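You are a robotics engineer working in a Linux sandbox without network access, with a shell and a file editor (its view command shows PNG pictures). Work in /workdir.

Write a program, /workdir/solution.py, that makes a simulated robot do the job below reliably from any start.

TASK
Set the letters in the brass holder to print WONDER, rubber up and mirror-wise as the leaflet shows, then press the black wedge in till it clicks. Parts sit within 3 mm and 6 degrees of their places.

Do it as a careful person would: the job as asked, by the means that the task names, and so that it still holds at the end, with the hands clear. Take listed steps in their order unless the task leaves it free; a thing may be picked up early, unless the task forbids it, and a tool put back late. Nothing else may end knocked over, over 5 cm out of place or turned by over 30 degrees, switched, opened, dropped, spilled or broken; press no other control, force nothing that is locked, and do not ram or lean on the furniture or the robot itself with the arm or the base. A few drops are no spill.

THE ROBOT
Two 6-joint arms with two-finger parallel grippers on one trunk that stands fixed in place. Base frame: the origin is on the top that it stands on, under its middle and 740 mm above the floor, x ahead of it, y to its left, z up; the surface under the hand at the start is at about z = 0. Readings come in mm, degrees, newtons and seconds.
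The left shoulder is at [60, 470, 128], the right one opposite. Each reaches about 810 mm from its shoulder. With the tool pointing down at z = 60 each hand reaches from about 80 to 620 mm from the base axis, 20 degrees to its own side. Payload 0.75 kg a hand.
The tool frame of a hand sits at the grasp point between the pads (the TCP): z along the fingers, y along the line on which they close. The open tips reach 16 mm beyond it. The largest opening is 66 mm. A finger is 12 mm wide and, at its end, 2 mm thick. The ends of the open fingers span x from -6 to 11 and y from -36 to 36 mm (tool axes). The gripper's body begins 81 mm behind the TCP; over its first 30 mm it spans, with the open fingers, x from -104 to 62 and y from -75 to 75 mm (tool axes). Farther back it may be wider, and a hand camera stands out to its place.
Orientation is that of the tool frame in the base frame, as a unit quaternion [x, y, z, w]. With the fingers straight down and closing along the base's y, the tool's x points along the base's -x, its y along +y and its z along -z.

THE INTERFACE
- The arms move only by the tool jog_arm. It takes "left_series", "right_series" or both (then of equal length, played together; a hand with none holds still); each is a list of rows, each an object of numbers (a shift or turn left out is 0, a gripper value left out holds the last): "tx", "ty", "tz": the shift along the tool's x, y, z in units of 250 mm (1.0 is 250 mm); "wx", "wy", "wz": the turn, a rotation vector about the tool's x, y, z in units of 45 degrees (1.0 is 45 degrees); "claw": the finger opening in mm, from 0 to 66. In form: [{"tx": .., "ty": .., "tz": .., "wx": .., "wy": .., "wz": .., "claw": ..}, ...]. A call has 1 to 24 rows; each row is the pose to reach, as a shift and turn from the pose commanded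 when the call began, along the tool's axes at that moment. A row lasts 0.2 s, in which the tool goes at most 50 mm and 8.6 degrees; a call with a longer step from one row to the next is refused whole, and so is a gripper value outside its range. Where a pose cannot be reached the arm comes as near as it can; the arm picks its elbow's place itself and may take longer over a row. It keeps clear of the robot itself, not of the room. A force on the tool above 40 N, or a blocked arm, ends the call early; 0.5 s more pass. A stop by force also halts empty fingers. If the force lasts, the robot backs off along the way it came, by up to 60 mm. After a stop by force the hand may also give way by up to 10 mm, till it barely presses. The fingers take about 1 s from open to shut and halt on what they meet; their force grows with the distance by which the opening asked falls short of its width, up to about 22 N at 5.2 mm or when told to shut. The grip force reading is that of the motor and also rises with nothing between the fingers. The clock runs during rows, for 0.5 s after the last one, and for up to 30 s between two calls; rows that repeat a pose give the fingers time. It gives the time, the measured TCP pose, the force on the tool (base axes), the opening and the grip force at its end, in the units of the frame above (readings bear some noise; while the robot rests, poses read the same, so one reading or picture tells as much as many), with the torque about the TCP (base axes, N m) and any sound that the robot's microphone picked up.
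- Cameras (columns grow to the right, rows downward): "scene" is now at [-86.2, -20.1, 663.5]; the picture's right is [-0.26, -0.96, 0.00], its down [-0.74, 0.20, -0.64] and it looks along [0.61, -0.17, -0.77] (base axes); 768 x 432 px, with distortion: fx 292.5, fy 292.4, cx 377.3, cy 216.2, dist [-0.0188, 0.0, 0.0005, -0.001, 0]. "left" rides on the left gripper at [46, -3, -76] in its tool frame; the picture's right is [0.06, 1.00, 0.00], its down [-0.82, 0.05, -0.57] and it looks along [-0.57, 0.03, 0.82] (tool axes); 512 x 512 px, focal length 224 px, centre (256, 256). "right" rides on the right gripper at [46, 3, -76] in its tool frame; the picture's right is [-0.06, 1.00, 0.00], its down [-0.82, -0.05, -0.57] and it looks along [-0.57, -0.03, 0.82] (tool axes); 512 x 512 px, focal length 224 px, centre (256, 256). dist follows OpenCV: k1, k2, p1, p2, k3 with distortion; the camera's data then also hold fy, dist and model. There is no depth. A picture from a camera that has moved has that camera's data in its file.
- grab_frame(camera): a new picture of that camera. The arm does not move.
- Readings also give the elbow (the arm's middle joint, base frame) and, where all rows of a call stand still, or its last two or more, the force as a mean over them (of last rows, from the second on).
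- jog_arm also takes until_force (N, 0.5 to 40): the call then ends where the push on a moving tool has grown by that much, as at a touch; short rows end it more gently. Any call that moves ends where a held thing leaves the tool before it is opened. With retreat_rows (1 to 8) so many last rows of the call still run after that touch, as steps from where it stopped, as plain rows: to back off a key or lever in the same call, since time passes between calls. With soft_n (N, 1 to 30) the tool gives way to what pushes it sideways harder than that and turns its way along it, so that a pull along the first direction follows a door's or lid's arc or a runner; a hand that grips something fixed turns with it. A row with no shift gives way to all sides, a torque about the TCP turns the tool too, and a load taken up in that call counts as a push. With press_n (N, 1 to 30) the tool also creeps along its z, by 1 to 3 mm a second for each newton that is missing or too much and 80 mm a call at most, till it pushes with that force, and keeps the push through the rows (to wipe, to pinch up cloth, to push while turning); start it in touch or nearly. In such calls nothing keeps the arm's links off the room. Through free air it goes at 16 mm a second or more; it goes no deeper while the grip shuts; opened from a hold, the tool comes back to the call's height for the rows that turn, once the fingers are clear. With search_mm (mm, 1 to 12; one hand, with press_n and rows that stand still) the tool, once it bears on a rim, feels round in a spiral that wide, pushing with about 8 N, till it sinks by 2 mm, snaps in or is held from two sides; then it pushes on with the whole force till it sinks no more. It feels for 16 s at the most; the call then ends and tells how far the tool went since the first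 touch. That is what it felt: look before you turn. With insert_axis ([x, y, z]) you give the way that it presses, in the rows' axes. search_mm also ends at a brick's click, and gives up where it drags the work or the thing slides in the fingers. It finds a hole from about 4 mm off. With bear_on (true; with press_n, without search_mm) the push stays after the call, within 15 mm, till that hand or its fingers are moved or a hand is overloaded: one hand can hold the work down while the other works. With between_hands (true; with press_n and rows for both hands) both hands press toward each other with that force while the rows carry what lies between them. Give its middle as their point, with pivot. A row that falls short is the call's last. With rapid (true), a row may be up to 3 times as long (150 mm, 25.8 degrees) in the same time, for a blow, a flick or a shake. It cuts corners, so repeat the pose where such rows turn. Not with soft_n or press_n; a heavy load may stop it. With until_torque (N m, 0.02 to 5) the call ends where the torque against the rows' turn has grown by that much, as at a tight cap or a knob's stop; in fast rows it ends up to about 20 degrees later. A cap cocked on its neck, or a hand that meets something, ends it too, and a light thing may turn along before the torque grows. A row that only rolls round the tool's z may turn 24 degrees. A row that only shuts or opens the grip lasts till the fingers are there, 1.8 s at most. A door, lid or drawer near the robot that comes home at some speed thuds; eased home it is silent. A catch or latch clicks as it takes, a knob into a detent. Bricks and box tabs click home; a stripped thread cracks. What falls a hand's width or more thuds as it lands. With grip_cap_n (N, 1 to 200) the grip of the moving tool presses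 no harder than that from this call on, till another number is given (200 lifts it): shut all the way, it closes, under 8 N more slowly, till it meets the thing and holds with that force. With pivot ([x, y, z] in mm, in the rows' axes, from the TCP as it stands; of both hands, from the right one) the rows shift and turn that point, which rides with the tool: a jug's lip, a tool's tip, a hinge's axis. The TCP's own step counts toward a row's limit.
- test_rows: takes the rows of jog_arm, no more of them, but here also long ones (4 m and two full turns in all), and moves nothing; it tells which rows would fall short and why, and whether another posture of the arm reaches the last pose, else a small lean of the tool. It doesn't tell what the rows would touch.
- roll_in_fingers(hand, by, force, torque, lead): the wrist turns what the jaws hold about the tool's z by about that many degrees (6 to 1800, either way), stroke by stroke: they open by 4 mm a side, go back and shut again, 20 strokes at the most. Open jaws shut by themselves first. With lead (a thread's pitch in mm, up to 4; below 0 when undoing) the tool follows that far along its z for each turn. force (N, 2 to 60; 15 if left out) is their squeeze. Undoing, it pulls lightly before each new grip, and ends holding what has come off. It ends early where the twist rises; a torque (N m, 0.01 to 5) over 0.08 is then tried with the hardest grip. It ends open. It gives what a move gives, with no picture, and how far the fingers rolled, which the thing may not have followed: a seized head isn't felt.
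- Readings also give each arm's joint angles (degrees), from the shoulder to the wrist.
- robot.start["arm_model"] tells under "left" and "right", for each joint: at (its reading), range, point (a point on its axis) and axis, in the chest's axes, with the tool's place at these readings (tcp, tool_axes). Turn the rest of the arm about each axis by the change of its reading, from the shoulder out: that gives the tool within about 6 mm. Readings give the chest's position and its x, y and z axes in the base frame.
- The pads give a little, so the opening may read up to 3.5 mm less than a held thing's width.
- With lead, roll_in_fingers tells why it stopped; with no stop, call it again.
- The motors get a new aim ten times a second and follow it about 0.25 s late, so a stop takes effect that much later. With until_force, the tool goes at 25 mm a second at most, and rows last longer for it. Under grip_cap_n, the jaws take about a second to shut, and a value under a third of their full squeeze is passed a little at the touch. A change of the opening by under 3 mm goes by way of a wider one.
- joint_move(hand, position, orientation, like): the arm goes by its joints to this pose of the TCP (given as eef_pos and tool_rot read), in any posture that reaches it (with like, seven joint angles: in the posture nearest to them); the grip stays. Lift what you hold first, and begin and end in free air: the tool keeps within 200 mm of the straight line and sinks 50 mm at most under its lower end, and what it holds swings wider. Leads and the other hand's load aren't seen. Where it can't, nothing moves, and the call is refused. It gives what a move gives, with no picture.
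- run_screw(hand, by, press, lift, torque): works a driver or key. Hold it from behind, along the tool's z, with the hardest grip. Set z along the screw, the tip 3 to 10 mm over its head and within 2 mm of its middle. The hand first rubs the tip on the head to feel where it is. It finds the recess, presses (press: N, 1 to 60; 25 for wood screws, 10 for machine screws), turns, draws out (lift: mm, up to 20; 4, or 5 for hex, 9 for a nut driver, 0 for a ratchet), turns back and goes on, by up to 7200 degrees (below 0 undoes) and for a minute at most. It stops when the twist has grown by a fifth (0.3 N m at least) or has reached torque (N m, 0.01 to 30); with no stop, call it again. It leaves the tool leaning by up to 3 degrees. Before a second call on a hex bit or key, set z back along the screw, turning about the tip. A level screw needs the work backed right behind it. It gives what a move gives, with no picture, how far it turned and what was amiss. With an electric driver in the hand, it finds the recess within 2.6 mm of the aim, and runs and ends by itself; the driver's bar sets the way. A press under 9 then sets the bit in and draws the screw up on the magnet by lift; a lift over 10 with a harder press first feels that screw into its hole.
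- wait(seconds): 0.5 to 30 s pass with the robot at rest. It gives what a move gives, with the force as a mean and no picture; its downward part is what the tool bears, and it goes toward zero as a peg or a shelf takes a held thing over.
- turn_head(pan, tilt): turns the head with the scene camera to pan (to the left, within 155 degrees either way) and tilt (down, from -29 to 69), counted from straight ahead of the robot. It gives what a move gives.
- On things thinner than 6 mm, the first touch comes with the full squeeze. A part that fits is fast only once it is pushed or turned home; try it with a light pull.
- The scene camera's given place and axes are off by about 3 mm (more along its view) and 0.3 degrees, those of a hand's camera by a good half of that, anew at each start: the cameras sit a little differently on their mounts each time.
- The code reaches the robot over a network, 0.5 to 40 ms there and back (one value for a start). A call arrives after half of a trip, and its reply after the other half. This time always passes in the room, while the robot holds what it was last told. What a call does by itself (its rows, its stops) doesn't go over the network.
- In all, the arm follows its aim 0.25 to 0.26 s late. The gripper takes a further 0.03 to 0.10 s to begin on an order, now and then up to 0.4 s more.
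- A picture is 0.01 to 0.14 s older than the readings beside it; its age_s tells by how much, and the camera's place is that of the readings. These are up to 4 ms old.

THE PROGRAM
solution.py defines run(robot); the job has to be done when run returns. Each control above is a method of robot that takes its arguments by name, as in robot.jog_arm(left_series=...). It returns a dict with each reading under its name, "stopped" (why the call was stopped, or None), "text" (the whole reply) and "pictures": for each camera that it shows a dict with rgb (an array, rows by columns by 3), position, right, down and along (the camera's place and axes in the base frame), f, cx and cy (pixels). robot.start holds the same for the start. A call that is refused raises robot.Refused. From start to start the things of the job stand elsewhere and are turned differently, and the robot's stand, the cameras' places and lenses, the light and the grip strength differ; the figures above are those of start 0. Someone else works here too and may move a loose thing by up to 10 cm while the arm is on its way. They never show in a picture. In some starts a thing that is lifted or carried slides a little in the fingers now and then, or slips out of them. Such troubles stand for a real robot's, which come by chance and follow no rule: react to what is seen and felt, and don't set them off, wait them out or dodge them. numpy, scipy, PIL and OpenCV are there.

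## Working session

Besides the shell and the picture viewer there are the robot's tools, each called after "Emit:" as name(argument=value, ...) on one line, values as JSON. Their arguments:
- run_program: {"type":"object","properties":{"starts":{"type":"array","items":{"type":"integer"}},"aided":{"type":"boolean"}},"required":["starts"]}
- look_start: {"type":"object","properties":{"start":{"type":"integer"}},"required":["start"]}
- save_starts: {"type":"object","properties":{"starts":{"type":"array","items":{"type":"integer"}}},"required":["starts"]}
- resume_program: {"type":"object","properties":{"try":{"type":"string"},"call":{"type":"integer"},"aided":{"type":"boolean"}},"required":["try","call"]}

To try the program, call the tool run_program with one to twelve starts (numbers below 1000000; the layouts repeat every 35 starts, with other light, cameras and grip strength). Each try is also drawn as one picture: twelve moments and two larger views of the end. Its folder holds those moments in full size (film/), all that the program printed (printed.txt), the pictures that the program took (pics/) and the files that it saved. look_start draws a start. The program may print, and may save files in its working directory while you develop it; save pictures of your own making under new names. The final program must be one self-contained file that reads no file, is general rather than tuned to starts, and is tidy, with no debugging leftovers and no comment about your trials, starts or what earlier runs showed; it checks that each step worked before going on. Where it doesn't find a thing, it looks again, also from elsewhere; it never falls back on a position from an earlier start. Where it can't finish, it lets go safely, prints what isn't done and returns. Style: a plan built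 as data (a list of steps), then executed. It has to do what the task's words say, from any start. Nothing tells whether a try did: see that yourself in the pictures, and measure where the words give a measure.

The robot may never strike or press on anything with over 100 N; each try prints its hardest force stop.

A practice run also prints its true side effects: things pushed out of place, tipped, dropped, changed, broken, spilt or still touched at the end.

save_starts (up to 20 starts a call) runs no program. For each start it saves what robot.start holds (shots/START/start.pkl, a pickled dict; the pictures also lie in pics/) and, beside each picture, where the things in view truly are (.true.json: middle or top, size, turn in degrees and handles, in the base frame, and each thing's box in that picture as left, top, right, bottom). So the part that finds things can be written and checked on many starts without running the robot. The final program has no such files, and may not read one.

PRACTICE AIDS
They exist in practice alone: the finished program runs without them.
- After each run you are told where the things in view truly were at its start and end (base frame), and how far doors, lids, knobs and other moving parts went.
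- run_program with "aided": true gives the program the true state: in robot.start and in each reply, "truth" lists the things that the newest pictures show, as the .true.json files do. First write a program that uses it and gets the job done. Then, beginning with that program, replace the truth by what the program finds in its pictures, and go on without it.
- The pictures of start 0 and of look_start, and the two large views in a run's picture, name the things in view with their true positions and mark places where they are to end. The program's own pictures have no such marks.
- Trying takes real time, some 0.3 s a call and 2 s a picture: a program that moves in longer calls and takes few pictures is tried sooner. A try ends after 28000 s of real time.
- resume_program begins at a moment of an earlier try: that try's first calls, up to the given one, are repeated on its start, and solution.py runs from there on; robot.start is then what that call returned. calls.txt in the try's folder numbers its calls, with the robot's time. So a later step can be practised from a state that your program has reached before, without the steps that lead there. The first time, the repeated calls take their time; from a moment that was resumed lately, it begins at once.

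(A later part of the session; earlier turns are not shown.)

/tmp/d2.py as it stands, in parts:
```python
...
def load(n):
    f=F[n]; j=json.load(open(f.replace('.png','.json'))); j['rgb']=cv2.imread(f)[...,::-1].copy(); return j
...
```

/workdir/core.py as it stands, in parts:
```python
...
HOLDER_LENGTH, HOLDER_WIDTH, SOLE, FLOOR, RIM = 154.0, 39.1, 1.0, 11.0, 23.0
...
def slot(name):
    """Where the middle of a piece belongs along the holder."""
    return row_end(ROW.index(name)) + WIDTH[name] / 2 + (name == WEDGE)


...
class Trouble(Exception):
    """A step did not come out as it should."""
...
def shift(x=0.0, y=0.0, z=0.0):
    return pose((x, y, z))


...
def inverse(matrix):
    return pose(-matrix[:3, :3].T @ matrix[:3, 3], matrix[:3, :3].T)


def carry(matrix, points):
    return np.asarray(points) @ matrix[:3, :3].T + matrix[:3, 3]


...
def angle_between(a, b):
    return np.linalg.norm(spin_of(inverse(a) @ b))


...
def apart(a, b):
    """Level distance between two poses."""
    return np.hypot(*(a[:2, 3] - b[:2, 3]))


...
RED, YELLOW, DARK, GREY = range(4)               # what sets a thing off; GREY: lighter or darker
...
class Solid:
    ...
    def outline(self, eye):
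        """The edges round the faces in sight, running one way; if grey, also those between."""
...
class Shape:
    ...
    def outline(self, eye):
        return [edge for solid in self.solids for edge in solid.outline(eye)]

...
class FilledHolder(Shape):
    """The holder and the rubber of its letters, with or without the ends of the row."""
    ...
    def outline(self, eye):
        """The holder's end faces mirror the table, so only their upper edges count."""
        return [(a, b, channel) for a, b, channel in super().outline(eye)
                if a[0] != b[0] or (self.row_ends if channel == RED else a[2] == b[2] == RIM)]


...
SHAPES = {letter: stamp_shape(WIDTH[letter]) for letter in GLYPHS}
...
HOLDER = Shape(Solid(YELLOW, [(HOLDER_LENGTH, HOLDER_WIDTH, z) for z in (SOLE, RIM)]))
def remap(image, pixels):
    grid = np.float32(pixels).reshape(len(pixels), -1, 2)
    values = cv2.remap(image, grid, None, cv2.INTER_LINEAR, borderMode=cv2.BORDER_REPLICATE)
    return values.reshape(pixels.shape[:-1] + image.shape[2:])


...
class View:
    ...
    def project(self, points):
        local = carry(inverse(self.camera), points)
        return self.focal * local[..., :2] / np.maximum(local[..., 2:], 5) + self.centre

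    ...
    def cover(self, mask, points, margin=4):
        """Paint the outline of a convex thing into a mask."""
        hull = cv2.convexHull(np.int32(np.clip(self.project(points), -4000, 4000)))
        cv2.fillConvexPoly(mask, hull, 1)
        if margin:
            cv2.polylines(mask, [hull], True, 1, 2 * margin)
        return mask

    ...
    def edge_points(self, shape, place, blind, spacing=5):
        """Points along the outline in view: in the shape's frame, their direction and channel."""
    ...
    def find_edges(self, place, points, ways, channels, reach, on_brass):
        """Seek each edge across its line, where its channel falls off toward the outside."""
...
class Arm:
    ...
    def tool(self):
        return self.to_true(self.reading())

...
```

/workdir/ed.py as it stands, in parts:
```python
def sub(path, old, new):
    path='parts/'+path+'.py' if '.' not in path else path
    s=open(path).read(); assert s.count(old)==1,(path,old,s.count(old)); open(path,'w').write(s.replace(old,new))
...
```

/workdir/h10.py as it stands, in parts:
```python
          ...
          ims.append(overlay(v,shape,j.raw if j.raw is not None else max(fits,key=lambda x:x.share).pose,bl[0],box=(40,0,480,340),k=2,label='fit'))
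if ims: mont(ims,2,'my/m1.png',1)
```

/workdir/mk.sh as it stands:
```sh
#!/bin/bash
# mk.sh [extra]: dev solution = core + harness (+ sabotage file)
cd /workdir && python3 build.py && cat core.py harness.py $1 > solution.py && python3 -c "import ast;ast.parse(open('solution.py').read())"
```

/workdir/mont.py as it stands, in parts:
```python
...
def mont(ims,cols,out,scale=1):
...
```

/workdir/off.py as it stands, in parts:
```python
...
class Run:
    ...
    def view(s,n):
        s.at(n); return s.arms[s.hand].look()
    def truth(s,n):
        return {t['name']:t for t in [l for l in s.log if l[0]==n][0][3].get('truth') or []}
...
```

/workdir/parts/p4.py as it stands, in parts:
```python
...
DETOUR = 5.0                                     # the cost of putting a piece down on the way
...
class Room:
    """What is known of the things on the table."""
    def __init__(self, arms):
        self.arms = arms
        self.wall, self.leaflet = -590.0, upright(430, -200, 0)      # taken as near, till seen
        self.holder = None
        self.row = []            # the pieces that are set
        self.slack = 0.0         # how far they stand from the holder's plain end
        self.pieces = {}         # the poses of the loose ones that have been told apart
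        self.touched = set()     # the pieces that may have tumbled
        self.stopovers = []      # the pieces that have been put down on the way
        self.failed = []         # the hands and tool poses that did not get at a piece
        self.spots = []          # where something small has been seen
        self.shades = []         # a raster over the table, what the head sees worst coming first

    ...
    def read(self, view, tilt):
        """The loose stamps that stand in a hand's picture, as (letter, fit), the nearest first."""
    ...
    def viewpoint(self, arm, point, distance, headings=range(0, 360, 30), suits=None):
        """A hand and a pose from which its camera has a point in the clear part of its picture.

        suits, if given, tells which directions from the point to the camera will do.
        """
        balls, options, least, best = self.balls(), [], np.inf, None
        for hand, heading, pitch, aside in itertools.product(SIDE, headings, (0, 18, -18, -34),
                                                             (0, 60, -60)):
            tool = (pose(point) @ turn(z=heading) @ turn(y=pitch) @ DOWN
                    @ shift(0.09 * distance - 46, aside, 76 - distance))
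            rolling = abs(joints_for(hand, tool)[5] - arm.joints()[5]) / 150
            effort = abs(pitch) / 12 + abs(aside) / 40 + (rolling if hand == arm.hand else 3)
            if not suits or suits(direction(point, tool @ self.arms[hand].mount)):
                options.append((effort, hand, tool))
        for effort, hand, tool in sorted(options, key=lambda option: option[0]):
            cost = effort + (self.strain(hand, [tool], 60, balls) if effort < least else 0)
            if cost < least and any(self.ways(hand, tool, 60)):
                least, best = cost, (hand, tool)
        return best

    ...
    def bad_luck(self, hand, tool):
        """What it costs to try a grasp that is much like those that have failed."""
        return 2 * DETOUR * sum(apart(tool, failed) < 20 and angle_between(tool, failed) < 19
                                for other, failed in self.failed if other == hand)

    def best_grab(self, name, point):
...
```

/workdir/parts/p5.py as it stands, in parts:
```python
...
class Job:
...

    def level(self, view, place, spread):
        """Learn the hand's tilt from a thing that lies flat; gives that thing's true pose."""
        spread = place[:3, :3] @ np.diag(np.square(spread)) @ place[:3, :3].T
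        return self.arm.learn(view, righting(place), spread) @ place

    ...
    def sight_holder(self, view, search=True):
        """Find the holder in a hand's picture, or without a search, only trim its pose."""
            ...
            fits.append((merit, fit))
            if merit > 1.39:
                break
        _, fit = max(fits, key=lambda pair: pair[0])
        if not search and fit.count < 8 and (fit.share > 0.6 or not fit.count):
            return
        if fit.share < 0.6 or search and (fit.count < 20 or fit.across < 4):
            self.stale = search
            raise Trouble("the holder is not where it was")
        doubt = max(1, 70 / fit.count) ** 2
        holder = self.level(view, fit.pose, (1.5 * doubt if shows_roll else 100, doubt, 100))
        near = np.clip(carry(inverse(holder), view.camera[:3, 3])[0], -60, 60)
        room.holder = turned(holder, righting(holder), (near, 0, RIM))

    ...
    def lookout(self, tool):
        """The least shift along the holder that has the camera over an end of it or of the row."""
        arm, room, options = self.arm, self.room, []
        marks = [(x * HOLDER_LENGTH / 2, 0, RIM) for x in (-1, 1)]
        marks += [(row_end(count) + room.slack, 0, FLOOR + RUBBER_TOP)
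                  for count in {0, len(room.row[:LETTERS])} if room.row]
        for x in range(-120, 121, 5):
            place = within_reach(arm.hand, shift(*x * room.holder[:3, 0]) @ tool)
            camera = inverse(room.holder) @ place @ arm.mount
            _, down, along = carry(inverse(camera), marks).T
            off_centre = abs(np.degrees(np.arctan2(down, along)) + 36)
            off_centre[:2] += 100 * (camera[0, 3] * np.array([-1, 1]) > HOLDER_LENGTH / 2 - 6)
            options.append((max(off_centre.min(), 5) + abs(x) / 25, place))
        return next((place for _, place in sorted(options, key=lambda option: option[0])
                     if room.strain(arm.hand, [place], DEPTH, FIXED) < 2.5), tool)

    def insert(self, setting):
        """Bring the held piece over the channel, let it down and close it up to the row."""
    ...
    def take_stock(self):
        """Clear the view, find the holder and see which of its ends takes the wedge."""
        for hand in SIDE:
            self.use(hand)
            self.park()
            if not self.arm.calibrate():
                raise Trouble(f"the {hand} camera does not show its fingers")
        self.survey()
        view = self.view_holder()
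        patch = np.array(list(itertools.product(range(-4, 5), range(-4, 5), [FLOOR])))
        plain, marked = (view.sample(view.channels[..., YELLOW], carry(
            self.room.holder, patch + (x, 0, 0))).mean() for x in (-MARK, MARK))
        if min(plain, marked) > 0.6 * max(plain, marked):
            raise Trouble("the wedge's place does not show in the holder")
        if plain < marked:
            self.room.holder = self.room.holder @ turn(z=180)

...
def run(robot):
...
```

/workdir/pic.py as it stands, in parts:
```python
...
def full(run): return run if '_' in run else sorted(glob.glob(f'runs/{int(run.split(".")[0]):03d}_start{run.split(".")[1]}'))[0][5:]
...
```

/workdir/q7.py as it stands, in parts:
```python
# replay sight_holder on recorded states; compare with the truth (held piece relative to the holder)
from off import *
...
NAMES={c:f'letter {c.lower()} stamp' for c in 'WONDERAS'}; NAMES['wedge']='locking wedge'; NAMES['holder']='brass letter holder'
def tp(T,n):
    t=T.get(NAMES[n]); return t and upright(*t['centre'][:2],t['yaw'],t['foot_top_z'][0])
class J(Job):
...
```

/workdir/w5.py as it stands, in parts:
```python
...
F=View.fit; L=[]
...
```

```bash
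cd /workdir && cat > h12.py <<'E'
# pictures with the camera beyond an end of the holder and that end in view
from q7 import *
import glob
ims=[]
for d in sorted(glob.glob('runs/03[1245]_*')):
  r=None; run=d[5:]; rec=pickle.load(open(f'runs/{run}/rec.pkl','rb')); cnt=0
  for n,name,a,k,st in rec:
    if name=='sight_holder':
        cam=inverse(st['holder'])@st['camera']
        if abs(cam[0,3])>85:
            e=np.sign(cam[0,3])*77
            x,down,along=carry(inverse(cam),(e,0,RIM)); ang=np.degrees(np.arctan2(down,along))
            if -47<ang<-18 and cnt<1:
                r=r or Run(run); v=r.view(n); v.camera=st['camera']; cnt+=1
                p=np.int32(v.project(carry(st['holder'],(e,0,RIM))))
                x0,y0=np.clip(p-(70,50),0,370)
                im=cv2.resize(np.uint8(np.clip(v.rgb[y0:y0+100,x0:x0+140,::-1],0,255)),None,fx=2.5,fy=2.5,interpolation=cv2.INTER_CUBIC)
                cv2.putText(im,f'{run[1:3]}.{run[9:]}:{n} {cam[0,3]:.0f} {cam[2,3]:.0f}',(5,20),0,0.55,(255,0,0),2); ims.append(im)
print(len(ims)); mont(ims[:20],5,'my/m1.png',1)
E
python3 h12.py
```

```text
23
```

View /workdir/my/m1.png

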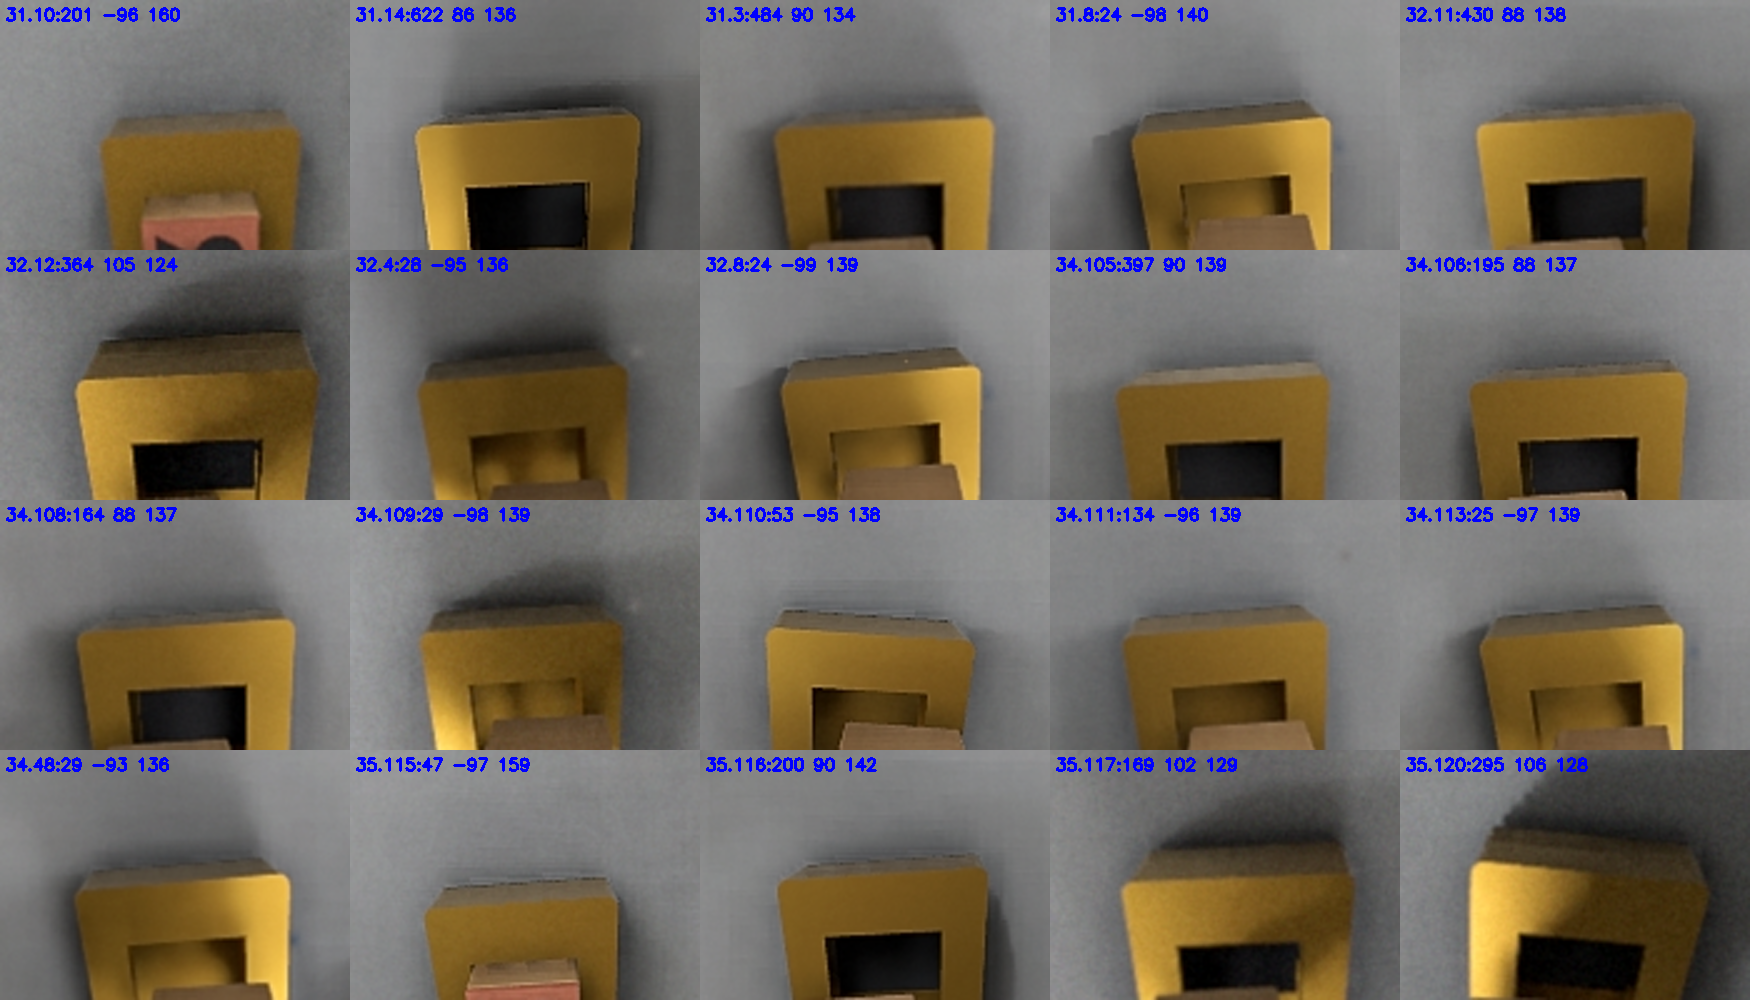

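```bash
cd /workdir && cp -r parts my/parts_ctx12a && python3 q7.py 35.115 35.116 35.117 35.118 35.119 35.120 35.121 35.123 35.124 35.125 35.126 > my/q7_old.txt 2>&1; cat ed.py; cat > /tmp/e.py <<'E'
import sys; sys.path.insert(0,'/workdir')
from ed import *
sub('p2','''        return [(a, b, channel) for a, b, channel in super().outline(eye)
                if a[0] != b[0] or (self.row_ends if channel == RED else a[2] == b[2] == RIM)]
''','''        ends = [(a, b, YELLOW) for a, b in HOLDER.corners[4:].reshape(2, 2, 3)]
        return ends + [(a, b, channel) for a, b, channel in super().outline(eye)
                       if a[0] != b[0] or self.row_ends and channel == RED]
''')
sub('p5','''            off_centre = abs(np.degrees(np.arctan2(down, along)) + 36)
            off_centre[:2] += 100 * (camera[0, 3] * np.array([-1, 1]) > HOLDER_LENGTH / 2 - 6)
            options.append((max(off_centre.min(), 5) + abs(x) / 25, place))
''','''            off_centre = max(abs(np.degrees(np.arctan2(down, along)) + 36).min(), 5)
            options.append((off_centre + abs(x) / 25 + room.bad_luck(arm.hand, place), place))
''')
sub('p5','''            raise Trouble("the holder is not where it was")
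''','''            raise self.missed(view, "the holder is not where it was")
''')
sub('p5','''            raise Trouble("the wedge's place does not show in the holder")
''','''            raise self.missed(view, "the wedge's place does not show in the holder")
''')
sub('p5','''    def level(self, view, place, spread):
''','''    def missed(self, view, words):
        """The trouble of a look that has failed; the next one will be from elsewhere."""
        self.room.failed.append((self.arm.hand, view.tool))
        return Trouble(words)

    def level(self, view, place, spread):
''')
sub('p4','''        """What it costs to try a grasp that is much like those that have failed."""
        return 2 * DETOUR * sum(apart(tool, failed) < 20 and angle_between(tool, failed) < 19
                                for other, failed in self.failed if other == hand)
''','''        """What it costs to try a grasp or a look that is much like those that have failed."""
        return 2 * DETOUR * sum(np.linalg.norm((tool - failed)[:3, 3]) < 22
                                and angle_between(tool, failed) < 19
                                for other, failed in self.failed if other == hand)
''')
sub('p4','''        self.failed = []         # the hands and tool poses that did not get at a piece
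''','''        self.failed = []         # the hands and tool poses of grasps and looks that have failed
''')
sub('p4','''                options.append((effort, hand, tool))
''','''                options.append((effort + self.bad_luck(hand, tool), hand, tool))
''')
E
python3 /tmp/e.py && ./mk.sh && python3 q7.py 35.115 35.116 35.117 35.118 35.119 35.120 35.121 35.123 35.124 35.125 35.126 > my/q7_new.txt 2>&1; cut -c1-170 my/q7_old.txt; echo; cut -c1-170 my/q7_new.txt
```

```text
def sub(path, old, new):
    path='parts/'+path+'.py' if '.' not in path else path
    s=open(path).read(); assert s.count(old)==1,(path,old,s.count(old)); open(path,'w').write(s.replace(old,new))
def cut(path, start, end, new):
    path='parts/'+path+'.py' if '.' not in path else path
    s=open(path).read(); assert s.count(start)==1,(start,s.count(start)); a=s.index(start); b=s.index(end,a+1) if end else len(s)
    open(path,'w').write(s[:a]+new+s[b:])
035_start115 50 (False,) E ok moved [-0.8  0.   0.5] vs old result [ 0.1  0.  -0.1] ERR [ 2.5  0.3 -2.7]
035_start116 8 () None ok moved [8.5 6.7 0.6] vs old result [ 5.1 -1.6 -0.8] ERR [0. 0. 0.]
035_start118 11 () None ok moved [-7.2 -9.7 -1.7] vs old result [-8.1  1.5  0.4] ERR [0. 0. 0.]
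035_start118 76 (False,) E ok moved [0.3 0.3 0.1] vs old result [0.1 0.2 0.1] ERR [ 3.5  1.3 -3. ]
035_start119 11 () None ok moved [-11.1  11.3   0.6] vs old result [-6.7 -3.1  2. ] ERR [0. 0. 0.]
035_start120 11 () None ok moved [  2.  -10.4   1.4] vs old result [-2.1  1.   0.5] ERR [0. 0. 0.]
035_start120 66 (True,) R FAIL moved [0. 0. 0.] vs old result [0. 0. 0.] ERR [0. 0. 0.]
035_start120 310 () None ok moved [ 0.7  1.7 -1.7] vs old result [ 8.3  8.9 -2.7] ERR [0. 0. 0.]
035_start121 8 () None ok moved [-1.1  1.4 -0.4] vs old result [-5.3 -2.9  2. ] ERR [0. 0. 0.]
035_start121 18 (True,) R ok moved [-2.5 -3.9  1.5] vs old result [-0.1  0.  -0. ] ERR [-6.2 -1.2 -2.9]
035_start121 21 (False,) R ok moved [-0.1 -0.6  0.8] vs old result [0.1 0.3 0.1] ERR [-6.  -0.2 -2.9]
035_start121 86 (True,) E ok moved [-1.7 -1.9 -1.8] vs old result [-0.1 -0.  -0.1] ERR [-2.7 -0.5 -4.2]
035_start123 7 () None ok moved [ -3.2 -18.5  -4.7] vs old result [-4.9  0.9  0.9] ERR [0. 0. 0.]
035_start125 10 () None ok moved [ 9.8 -5.8 -0.9] vs old result [ 5.8 -1.5  0.3] ERR [0. 0. 0.]
035_start125 191 (True,) W ok moved [-3.3 -2.  -0.6] vs old result [0. 0. 0.] ERR [ 3.6 -0.3 -1.6]
156 [ 0.1  0.2 -2.1] [1.3 0.7 1.4]

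035_start115 47 (True,) E ok moved [ 1.2 -1.8 -1.2] vs old result [-1.7 -0.3 -0.2] ERR [ 5.  -0.  -2.1]
035_start116 8 () None ok moved [8.5 6.7 0.6] vs old result [ 5.1 -1.6 -0.8] ERR [0. 0. 0.]
035_start118 11 () None ok moved [-7.2 -9.7 -1.7] vs old result [-8.1  1.5  0.4] ERR [0. 0. 0.]
035_start118 76 (False,) E ok moved [0.3 0.3 0.1] vs old result [0.1 0.2 0.1] ERR [ 3.5  1.3 -3. ]
035_start119 11 () None ok moved [-11.1  11.3   0.6] vs old result [-6.7 -3.1  2. ] ERR [0. 0. 0.]
035_start120 11 () None ok moved [  2.  -10.4   1.4] vs old result [-2.1  1.   0.5] ERR [0. 0. 0.]
035_start120 66 (True,) R ok moved [10.7 10.2 -3.1] vs old result [10.7 10.2 -3.1] ERR [-1.7 -1.1 -2.2]
035_start120 310 () None ok moved [ 0.7  1.7 -1.7] vs old result [ 8.3  8.9 -2.7] ERR [0. 0. 0.]
035_start121 8 () None ok moved [-1.1  1.4 -0.4] vs old result [-5.3 -2.9  2. ] ERR [0. 0. 0.]
035_start121 18 (True,) R ok moved [-6.8 -3.9  1.5] vs old result [-4.3  0.1 -0.1] ERR [-0.6 -1.2 -2. ]
035_start121 21 (False,) R ok moved [-0.1 -0.6  0.8] vs old result [0.1 0.3 0.1] ERR [-6.  -0.2 -2.9]
035_start121 86 (True,) E ok moved [-1.7 -1.9 -1.8] vs old result [-0.1 -0.  -0.1] ERR [-2.7 -0.5 -4.2]
035_start123 7 () None ok moved [ -3.2 -18.5  -4.7] vs old result [-4.9  0.9  0.9] ERR [0. 0. 0.]
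035_start125 10 () None ok moved [ 9.8 -5.8 -0.9] vs old result [ 5.8 -1.5  0.3] ERR [0. 0. 0.]
035_start125 191 (True,) W ok moved [-3.3 -2.  -0.6] vs old result [0. 0. 0.] ERR [ 3.6 -0.3 -1.6]
157 [ 0.1  0.2 -2.1] [1.3 0.7 1.4]
```

```bash
cd /workdir && python3 h10.py 35.115 47 && cp my/m1.png my/a.png && python3 h10.py 35.125 191 && python3 -c "
import cv2,numpy as np
cv2.imwrite('my/m1.png',np.vstack([cv2.imread('my/a.png'),cv2.imread('my/m1.png')]))"; grep -n "check_row" runs/035_start115/res.txt runs/035_start125/res.txt | cut -c1-200
```

```text
47 ok right 0.5 [(0.83, 85, 21, 2.0), (0.62, 63, 6, -1.0), (0.84, 80, 21, 5.0), (0.45, 52, 3, -10.0), (0.68, 61, 9, 9.0), (0.36, 44, 0, -15.0), (0.62, 45, 7, 19.0), (0.34, 44, 0, -20.0), (0.62, 45, 7, 19.0), (0.38, 46, 6, -30.0), (0.54, 33, 2, 27.0), (0.38, 46, 6, -31.0), (0.54, 33, 2, 27.0)]
191 ok right 0.5 [(0.91, 86, 16, -0.0), (0.8, 74, 6, -3.0), (0.69, 69, 3, 7.0), (0.79, 73, 6, -3.0), (0.69, 69, 3, 7.0), (0.74, 66, 3, -10.0), (0.66, 67, 4, 12.0), (0.72, 61, 8, -23.0), (0.46, 58, 4, 24.0), (0.72, 61, 8, -23.0), (0.51, 58, 5, 27.0), (0.58, 48, 0, -30.0), (0.48, 55, 5, 30.0)]
runs/035_start115/res.txt:32: 35    46  check_row -> slack 1.5 TRUE R dxyz [ 0.4 -0.5 11. ] yaw 0 tilt 0
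runs/035_start115/res.txt:55: 62    87  check_row -> slack 0.5 TRUE E dxyz [ 0.3  1.1 11. ] yaw 0 tilt 0
runs/035_start115/res.txt:80: 96   146  check_row -> slack 0.5 TRUE D dxyz [-0.  -0.1 11. ] yaw -1 tilt 0
runs/035_start115/res.txt:100:121   179  check_row -> slack 0.0 TRUE N dxyz [-0.3  0.6 11. ] yaw 0 tilt 0
runs/035_start115/res.txt:121:146   214  check_row -> slack 0.5 TRUE O dxyz [ 0.1 -0.3 11. ] yaw 0 tilt 0
runs/035_start115/res.txt:141:177   262  check_row -> slack 0.0 TRUE W dxyz [ 0.2  0.1 11. ] yaw 0 tilt 0
runs/035_start115/res.txt:158:206   302  check_row -> slack 0.0 TRUE wedge dxyz [ 1.2 -0.6 11. ] yaw 0 tilt 0
runs/035_start125/res.txt:29: 49    71  check_row -> slack 0.0 TRUE R dxyz [-0.4 -0.1 11. ] yaw 0 tilt 0
runs/035_start125/res.txt:53: 77   114  check_row -> slack 2.0 TRUE E dxyz [ 1.9  0.  11. ] yaw 0 tilt 0
runs/035_start125/res.txt:72:103   151  check_row -> slack 1.0 TRUE D dxyz [ 0.2  0.6 11. ] yaw 0 tilt 0
runs/035_start125/res.txt:108:147   214  check_row -> slack 0.5 TRUE N dxyz [ 0.1  0.4 11. ] yaw 0 tilt 0
runs/035_start125/res.txt:128:176   260  check_row -> slack 1.5 TRUE O dxyz [ 1.  1. 11.] yaw 1 tilt 0
runs/035_start125/res.txt:159:206   307  check_row -> slack 0.5 TRUE W dxyz [-0.1  0.8 11. ] yaw 0 tilt 0
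runs/035_start125/res.txt:176:234   351  check_row -> slack 0.0 TRUE wedge dxyz [ 0.8  1.  11. ] yaw 0 tilt 0
```

View /workdir/my/m1.png

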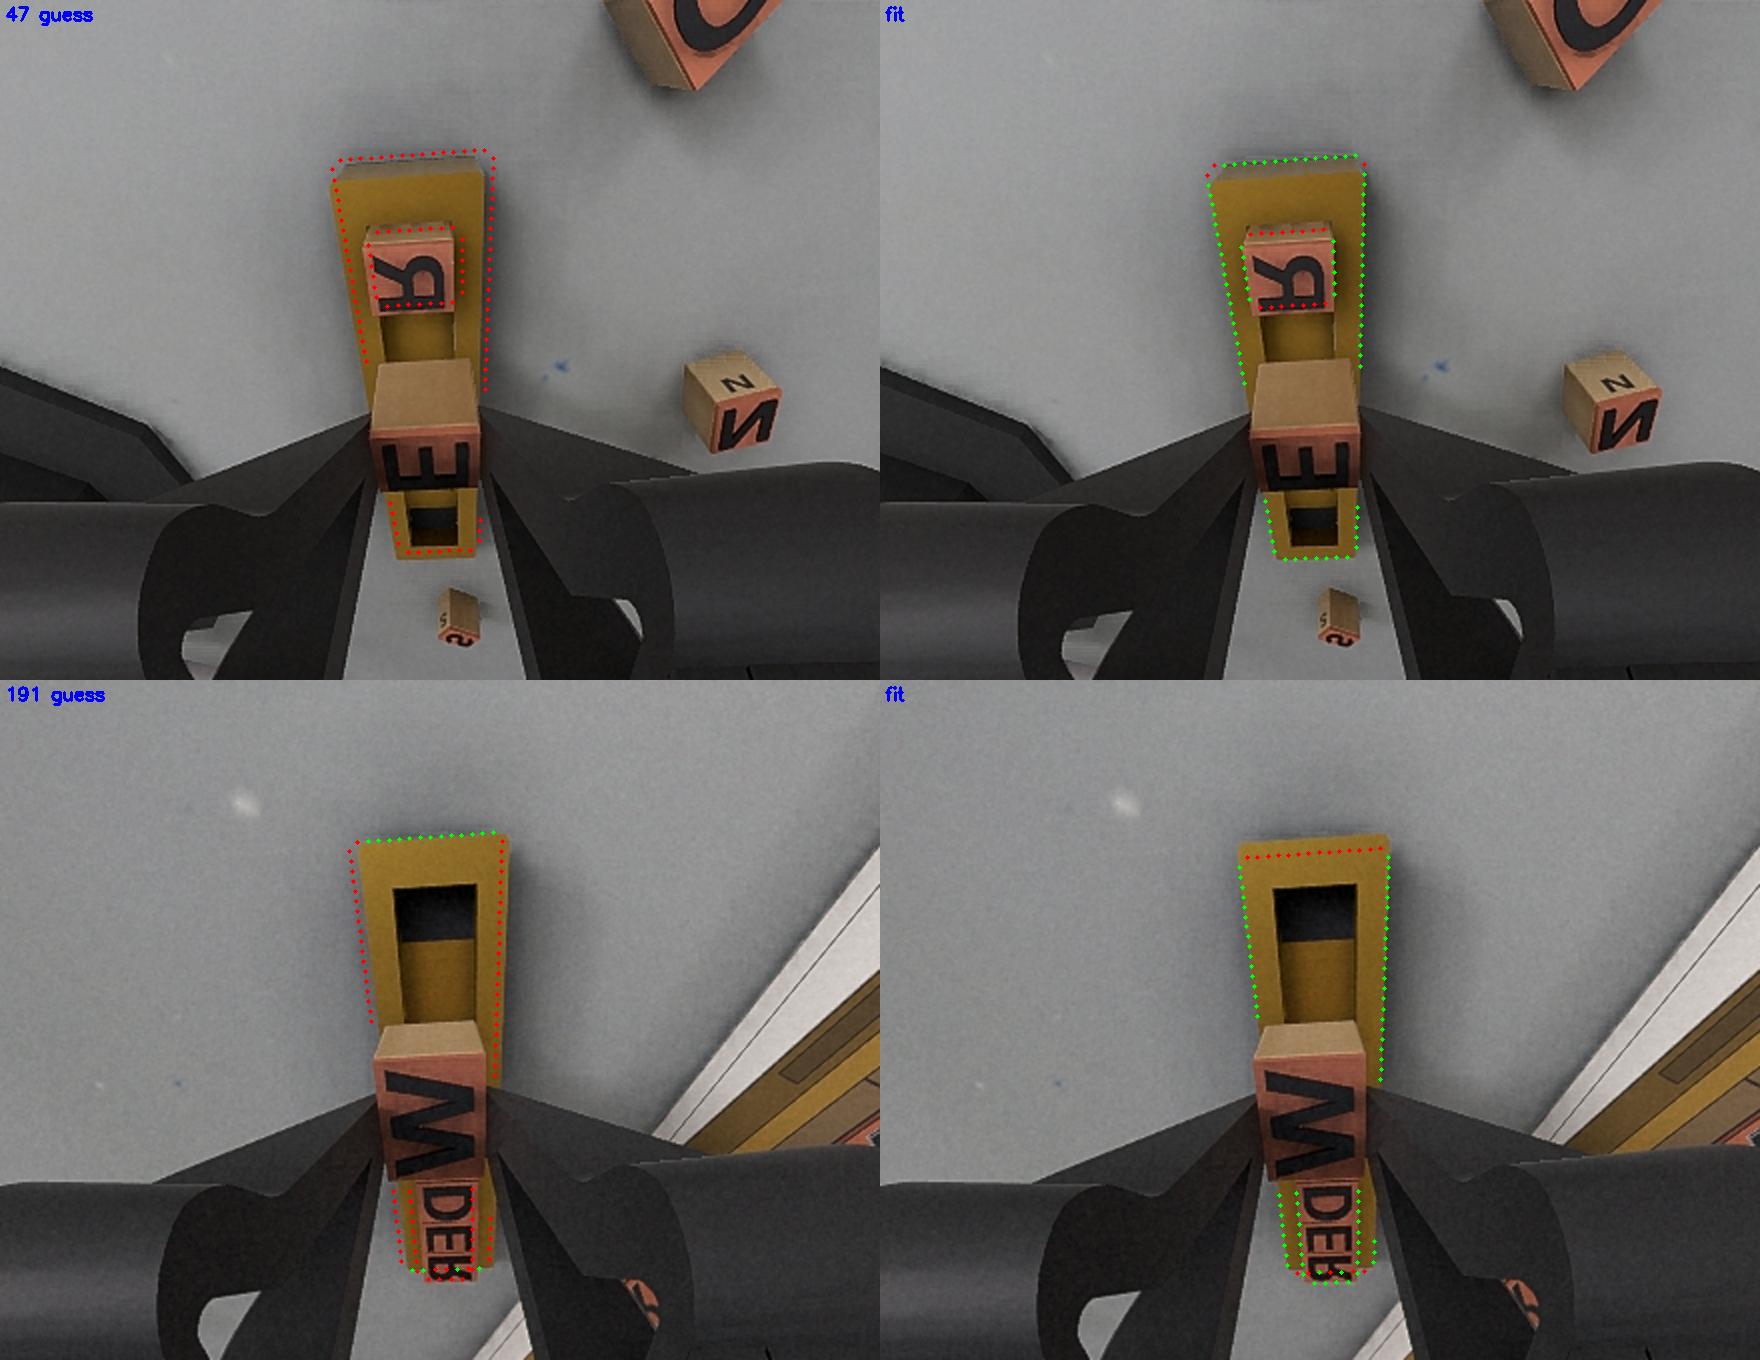

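```bash
cd /workdir && cat > h13.py <<'E'
# strength of the rim edges in good fits, and of the foot edge of the end faces
from q7 import *
import glob
S=[];F=[];HS=[]
def strength(v,place,pts,ways):
    pixels=v.project(carry(place,pts)); along=v.project(carry(place,pts+0.1*ways))-pixels; along/=np.linalg.norm(along,axis=1,keepdims=True); outward=along[:,::-1]*(-1,1)
    steps=np.arange(-4,4.01,0.25); grid=pixels[:,None,None]+steps[:,None,None]*outward[:,None,None]+np.arange(-2,3)[:,None]*along[:,None,None]
    p=remap(v.channels,grid).mean(2)[...,YELLOW]; fall=-4*gaussian_filter1d(p,2.4,axis=1,order=1)[:,10:-10]
    return fall.max(1)
for d in sorted(glob.glob('runs/03[45]_*')):
  run=d[5:]; rec=pickle.load(open(f'runs/{run}/rec.pkl','rb')); r=Run(run); row=[]
  for n,name,a,k,st in rec[::2]:
    if name=='sight_holder':
        v=r.view(n); v.camera=st['camera']; v.tool=st['tool']
        j=J(); j.room=Room(r.arms); j.arm=r.arms[r.hand]; j.arm.tilt_doubt=lambda: st['tilt']; j.held,j.hold=st['held'],st['hold']; j.room.holder=st['holder']; j.room.row=st['row']; j.room.slack=st['slack']; j.raw=None
        try: j.sight_holder(v,*a,**k)
        except Trouble: continue
        if j.raw is None: continue
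        blind=v.blind.copy()
        if j.held: v.cover(blind, carry(v.tool @ inverse(j.hold), SHAPES[j.held].corners))
        pts,ways,ch=v.edge_points(FilledHolder(0,0,False),j.raw,blind)
        m=pts[:,2]==RIM
        if m.sum()<5: continue
        e,o,c=v.find_edges(j.raw,pts[m],ways[m],ch[m],2,False); ok=c&(np.linalg.norm(e-v.project(carry(j.raw,pts[m])),axis=1)<1)
        s=strength(v,j.raw,pts[m],ways[m])[ok]; row+=list(s); S+=list(s)
        eye=carry(inverse(j.raw),v.camera[:3,3])
        if abs(eye[0])>92:
            q=m&(pts[:,0]*np.sign(eye[0])>76.9)
            if q.sum()>4: F.append((np.median(strength(v,j.raw,pts[q]*(1,1,0)+(0,0,SOLE),ways[q])),np.median(strength(v,j.raw,pts[q],ways[q]))))
  print(run,np.percentile(row,[1,5,25,50]))
print(np.percentile(S,[1,2,5,25,50])); print(np.array(F).T)
E
python3 h13.py
```

```text
034_start105 [11.  14.1 17.  19.5]
034_start106 [11.6 12.9 18.3 21.8]
034_start107 [11.2 12.3 16.6 18.2]
034_start108 [11.  12.8 17.6 20.4]
034_start109 [10.4 11.8 16.3 19.3]
034_start110 [ 7.5 15.4 20.5 25.7]
034_start111 [ 4.7 12.8 16.2 19.5]
034_start112 [ 4.7  8.1 14.  18.2]
034_start113 [11.7 12.5 15.9 20.9]
034_start114 [12.9 13.5 19.8 23.3]
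034_start48 [11.  11.9 16.6 21. ]
034_start79 [10.6 12.1 16.9 20.2]
035_start115 [10.4 14.5 18.6 20.6]
035_start116 [11.7 13.2 16.5 19. ]
035_start117 [13.5 14.6 16.2 18. ]
035_start118 [ 9.2 10.  15.3 17.3]
035_start119 [13.8 15.7 17.9 21.5]
035_start120 [ 5.2  9.6 13.2 17.1]
035_start121 [ 3.8  6.2 15.5 17.2]
035_start122 [17.4 17.6 18.5 24.7]
035_start123 [10.  11.  16.4 18.8]
035_start124 [ 9.4 12.4 15.4 19.5]
035_start125 [ 5.4 14.7 17.2 19.1]
035_start126 [ 3.5  4.3 11.3 15.4]
[ 5.5  9.7 11.6 16.4 19.7]
[[ 5.   6.   3.8]
 [ 9.9 12.8  6.6]]
```

```bash
cd /workdir && cat > h14.py <<'E'
# benchmark of sight_holder with a held piece: error along the channel relative to the row's end
from q7 import *
import glob, core, os
from multiprocessing import Pool
def cases():
  C=[]
  for d in sorted(glob.glob('runs/03[1245]_*')):
    run=d[5:]; rec=pickle.load(open(f'runs/{run}/rec.pkl','rb')); r=Run(run)
    for n,name,a,k,st in rec:
      if name=='sight_holder' and st['held']:
        cam=inverse(st['holder'])@st['camera']; e=np.sign(cam[0,3])*77
        x,down,along=carry(inverse(cam),(e,0,RIM)); ang=np.degrees(np.arctan2(down,along))
        outside=abs(cam[0,3])>82 and -45<ang<-24
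        if not(a==(True,) or outside): continue
        T=r.truth(n); H=tp(T,'holder'); last=st['row'][-1] if st['row'] else None
        if H is None or tp(T,st['held']) is None or last and tp(T,last) is None: continue
        true=carry(inverse(H),T[NAMES[st['held']]]['centre'])
        if last: true[0]-=carry(inverse(H),T[NAMES[last]]['centre'])[0]-slot(last)-st['slack']
        est=carry(inverse(st['holder'])@st['tool']@inverse(st['hold']),(0,0,15.5))
        if np.hypot(*(est-true)[:2])>22: continue
        C.append((run,n,outside,true,st))
  return C
if not os.path.exists('my/h14.pkl'): pickle.dump(cases(),open('my/h14.pkl','wb'))
C=pickle.load(open('my/h14.pkl','rb')); RUNS={}
def one(i):
    run,n,outside,true,st=C[i]; r=RUNS.get(run) or RUNS.setdefault(run,Run(run)); out=[]
    v=r.view(n); v.camera=st['camera']; v.tool=st['tool']; rng=np.random.default_rng(i)
    for t in range(4 if outside else 1):
        j=J(); j.room=Room(r.arms); j.arm=r.arms[r.hand]; j.arm.tilt_doubt=lambda: st['tilt']; j.held,j.hold=st['held'],st['hold']; j.room.row=st['row']; j.room.slack=st['slack']; j.raw=None
        j.room.holder=st['holder']@shift(rng.uniform(-7,7)*(t>0),rng.uniform(-3,3)*(t>0))
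        try: j.sight_holder(v,True); err=carry(inverse(j.raw)@v.tool@inverse(st['hold']),(0,0,15.5))-true
        except Trouble: err=np.full(3,np.nan)
        out.append((run,n,outside,st['held'],err))
    return out
if __name__=='__main__':
  if len(sys.argv)>1: exec(open(sys.argv[1]).read())
  with Pool(2) as p: O=sum(p.map(one,range(len(C)),20),[])
  for outside in (0,1):
    E=np.array([o[4] for o in O if o[2]==outside]); print('outside',outside,len(E),'fail',np.isnan(E[:,0]).sum(),'mean',np.nanmean(E,0),'sd',np.nanstd(E,0).round(2).tolist(),'>3:',(abs(E[:,0])>3).sum(),'>4.5:',(abs(E[:,0])>4.5).sum())
  print([(o[0][1:3]+'.'+o[0][9:],o[1],int(o[2]),o[3],round(float(o[4][0]),1)) for o in O if not abs(o[4][0])<3.5])
E
time python3 h14.py
cat > my/vB.py <<'E'
def outline(self, eye):
        ends = [(a, b, YELLOW) for a, b in HOLDER.corners[4:].reshape(2, 2, 3)]
        return ends + [(a, b, channel) for a, b, channel in Shape.outline(self,eye)
                       if a[0] != b[0] or (self.row_ends if channel == RED else a[2]==b[2]==SOLE)]
FilledHolder.outline=outline
E
python3 h14.py my/vB.py
```

```text
outside 0 242 fail 10 mean [-0.1  0.1 -0.5] sd [1.1, 0.84, 1.14] >3: 3 >4.5: 0
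outside 1 132 fail 0 mean [-0.1  0.1 -0.7] sd [1.12, 0.46, 0.68] >3: 6 >4.5: 0
[('34.110', 53, 1, 'R', 4.4), ('34.112', 39, 0, 'R', -4.0), ('35.115', 47, 1, 'E', 3.9), ('35.121', 86, 0, 'E', -3.6), ('35.122', 36, 0, 'R', nan), ('35.122', 41, 0, 'R', nan), ('35.122', 46, 0, 'R', nan), ('35.122', 51, 0, 'R', nan), ('35.122', 56, 0, 'R', nan), ('35.122', 61, 0, 'R', nan), ('35.122', 66, 0, 'R', nan), ('35.122', 71, 0, 'R', nan), ('35.122', 76, 0, 'R', nan), ('35.122', 81, 0, 'R', nan)]
outside 0 242 fail 10 mean [-0.1  0.1 -0.6] sd [1.12, 0.84, 1.13] >3: 3 >4.5: 0
outside 1 132 fail 0 mean [-0.2  0.1 -0.7] sd [0.77, 0.47, 0.64] >3: 0 >4.5: 0
[('34.112', 39, 0, 'R', -4.0), ('35.121', 86, 0, 'E', -3.6), ('35.122', 36, 0, 'R', nan), ('35.122', 41, 0, 'R', nan), ('35.122', 46, 0, 'R', nan), ('35.122', 51, 0, 'R', nan), ('35.122', 56, 0, 'R', nan), ('35.122', 61, 0, 'R', nan), ('35.122', 66, 0, 'R', nan), ('35.122', 71, 0, 'R', nan), ('35.122', 76, 0, 'R', nan), ('35.122', 81, 0, 'R', nan)]
real	0m36.242s
user	1m0.228s
sys	0m3.125s
```

```bash
cd /workdir && cat > /tmp/e.py <<'E'
import sys; sys.path.insert(0,'/workdir')
from ed import *
sub('p2','''        """The holder's end faces mirror the table, so only their upper edges count."""
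''','''        """The holder's end faces mirror the table, so their upper edges count from all sides."""
''')
sub('p2','''if a[0] != b[0] or self.row_ends and channel == RED]''','''if a[0] != b[0] or (self.row_ends if channel == RED else a[2] == b[2] < RIM)]''')
E
python3 /tmp/e.py; ./mk.sh; python3 h10.py 34.112 39 && cp my/m1.png my/a.png && python3 h10.py 35.121 86 && python3 -c "
import cv2,numpy as np
cv2.imwrite('my/m1.png',np.vstack([cv2.imread('my/a.png'),cv2.imread('my/m1.png')]))"
```

```text
39 ok right 0.5 [(0.98, 64, 11, -3.0)]
86 ok right 0.5 [(0.86, 76, 22, -2.0), (0.88, 77, 22, -2.0)]
```

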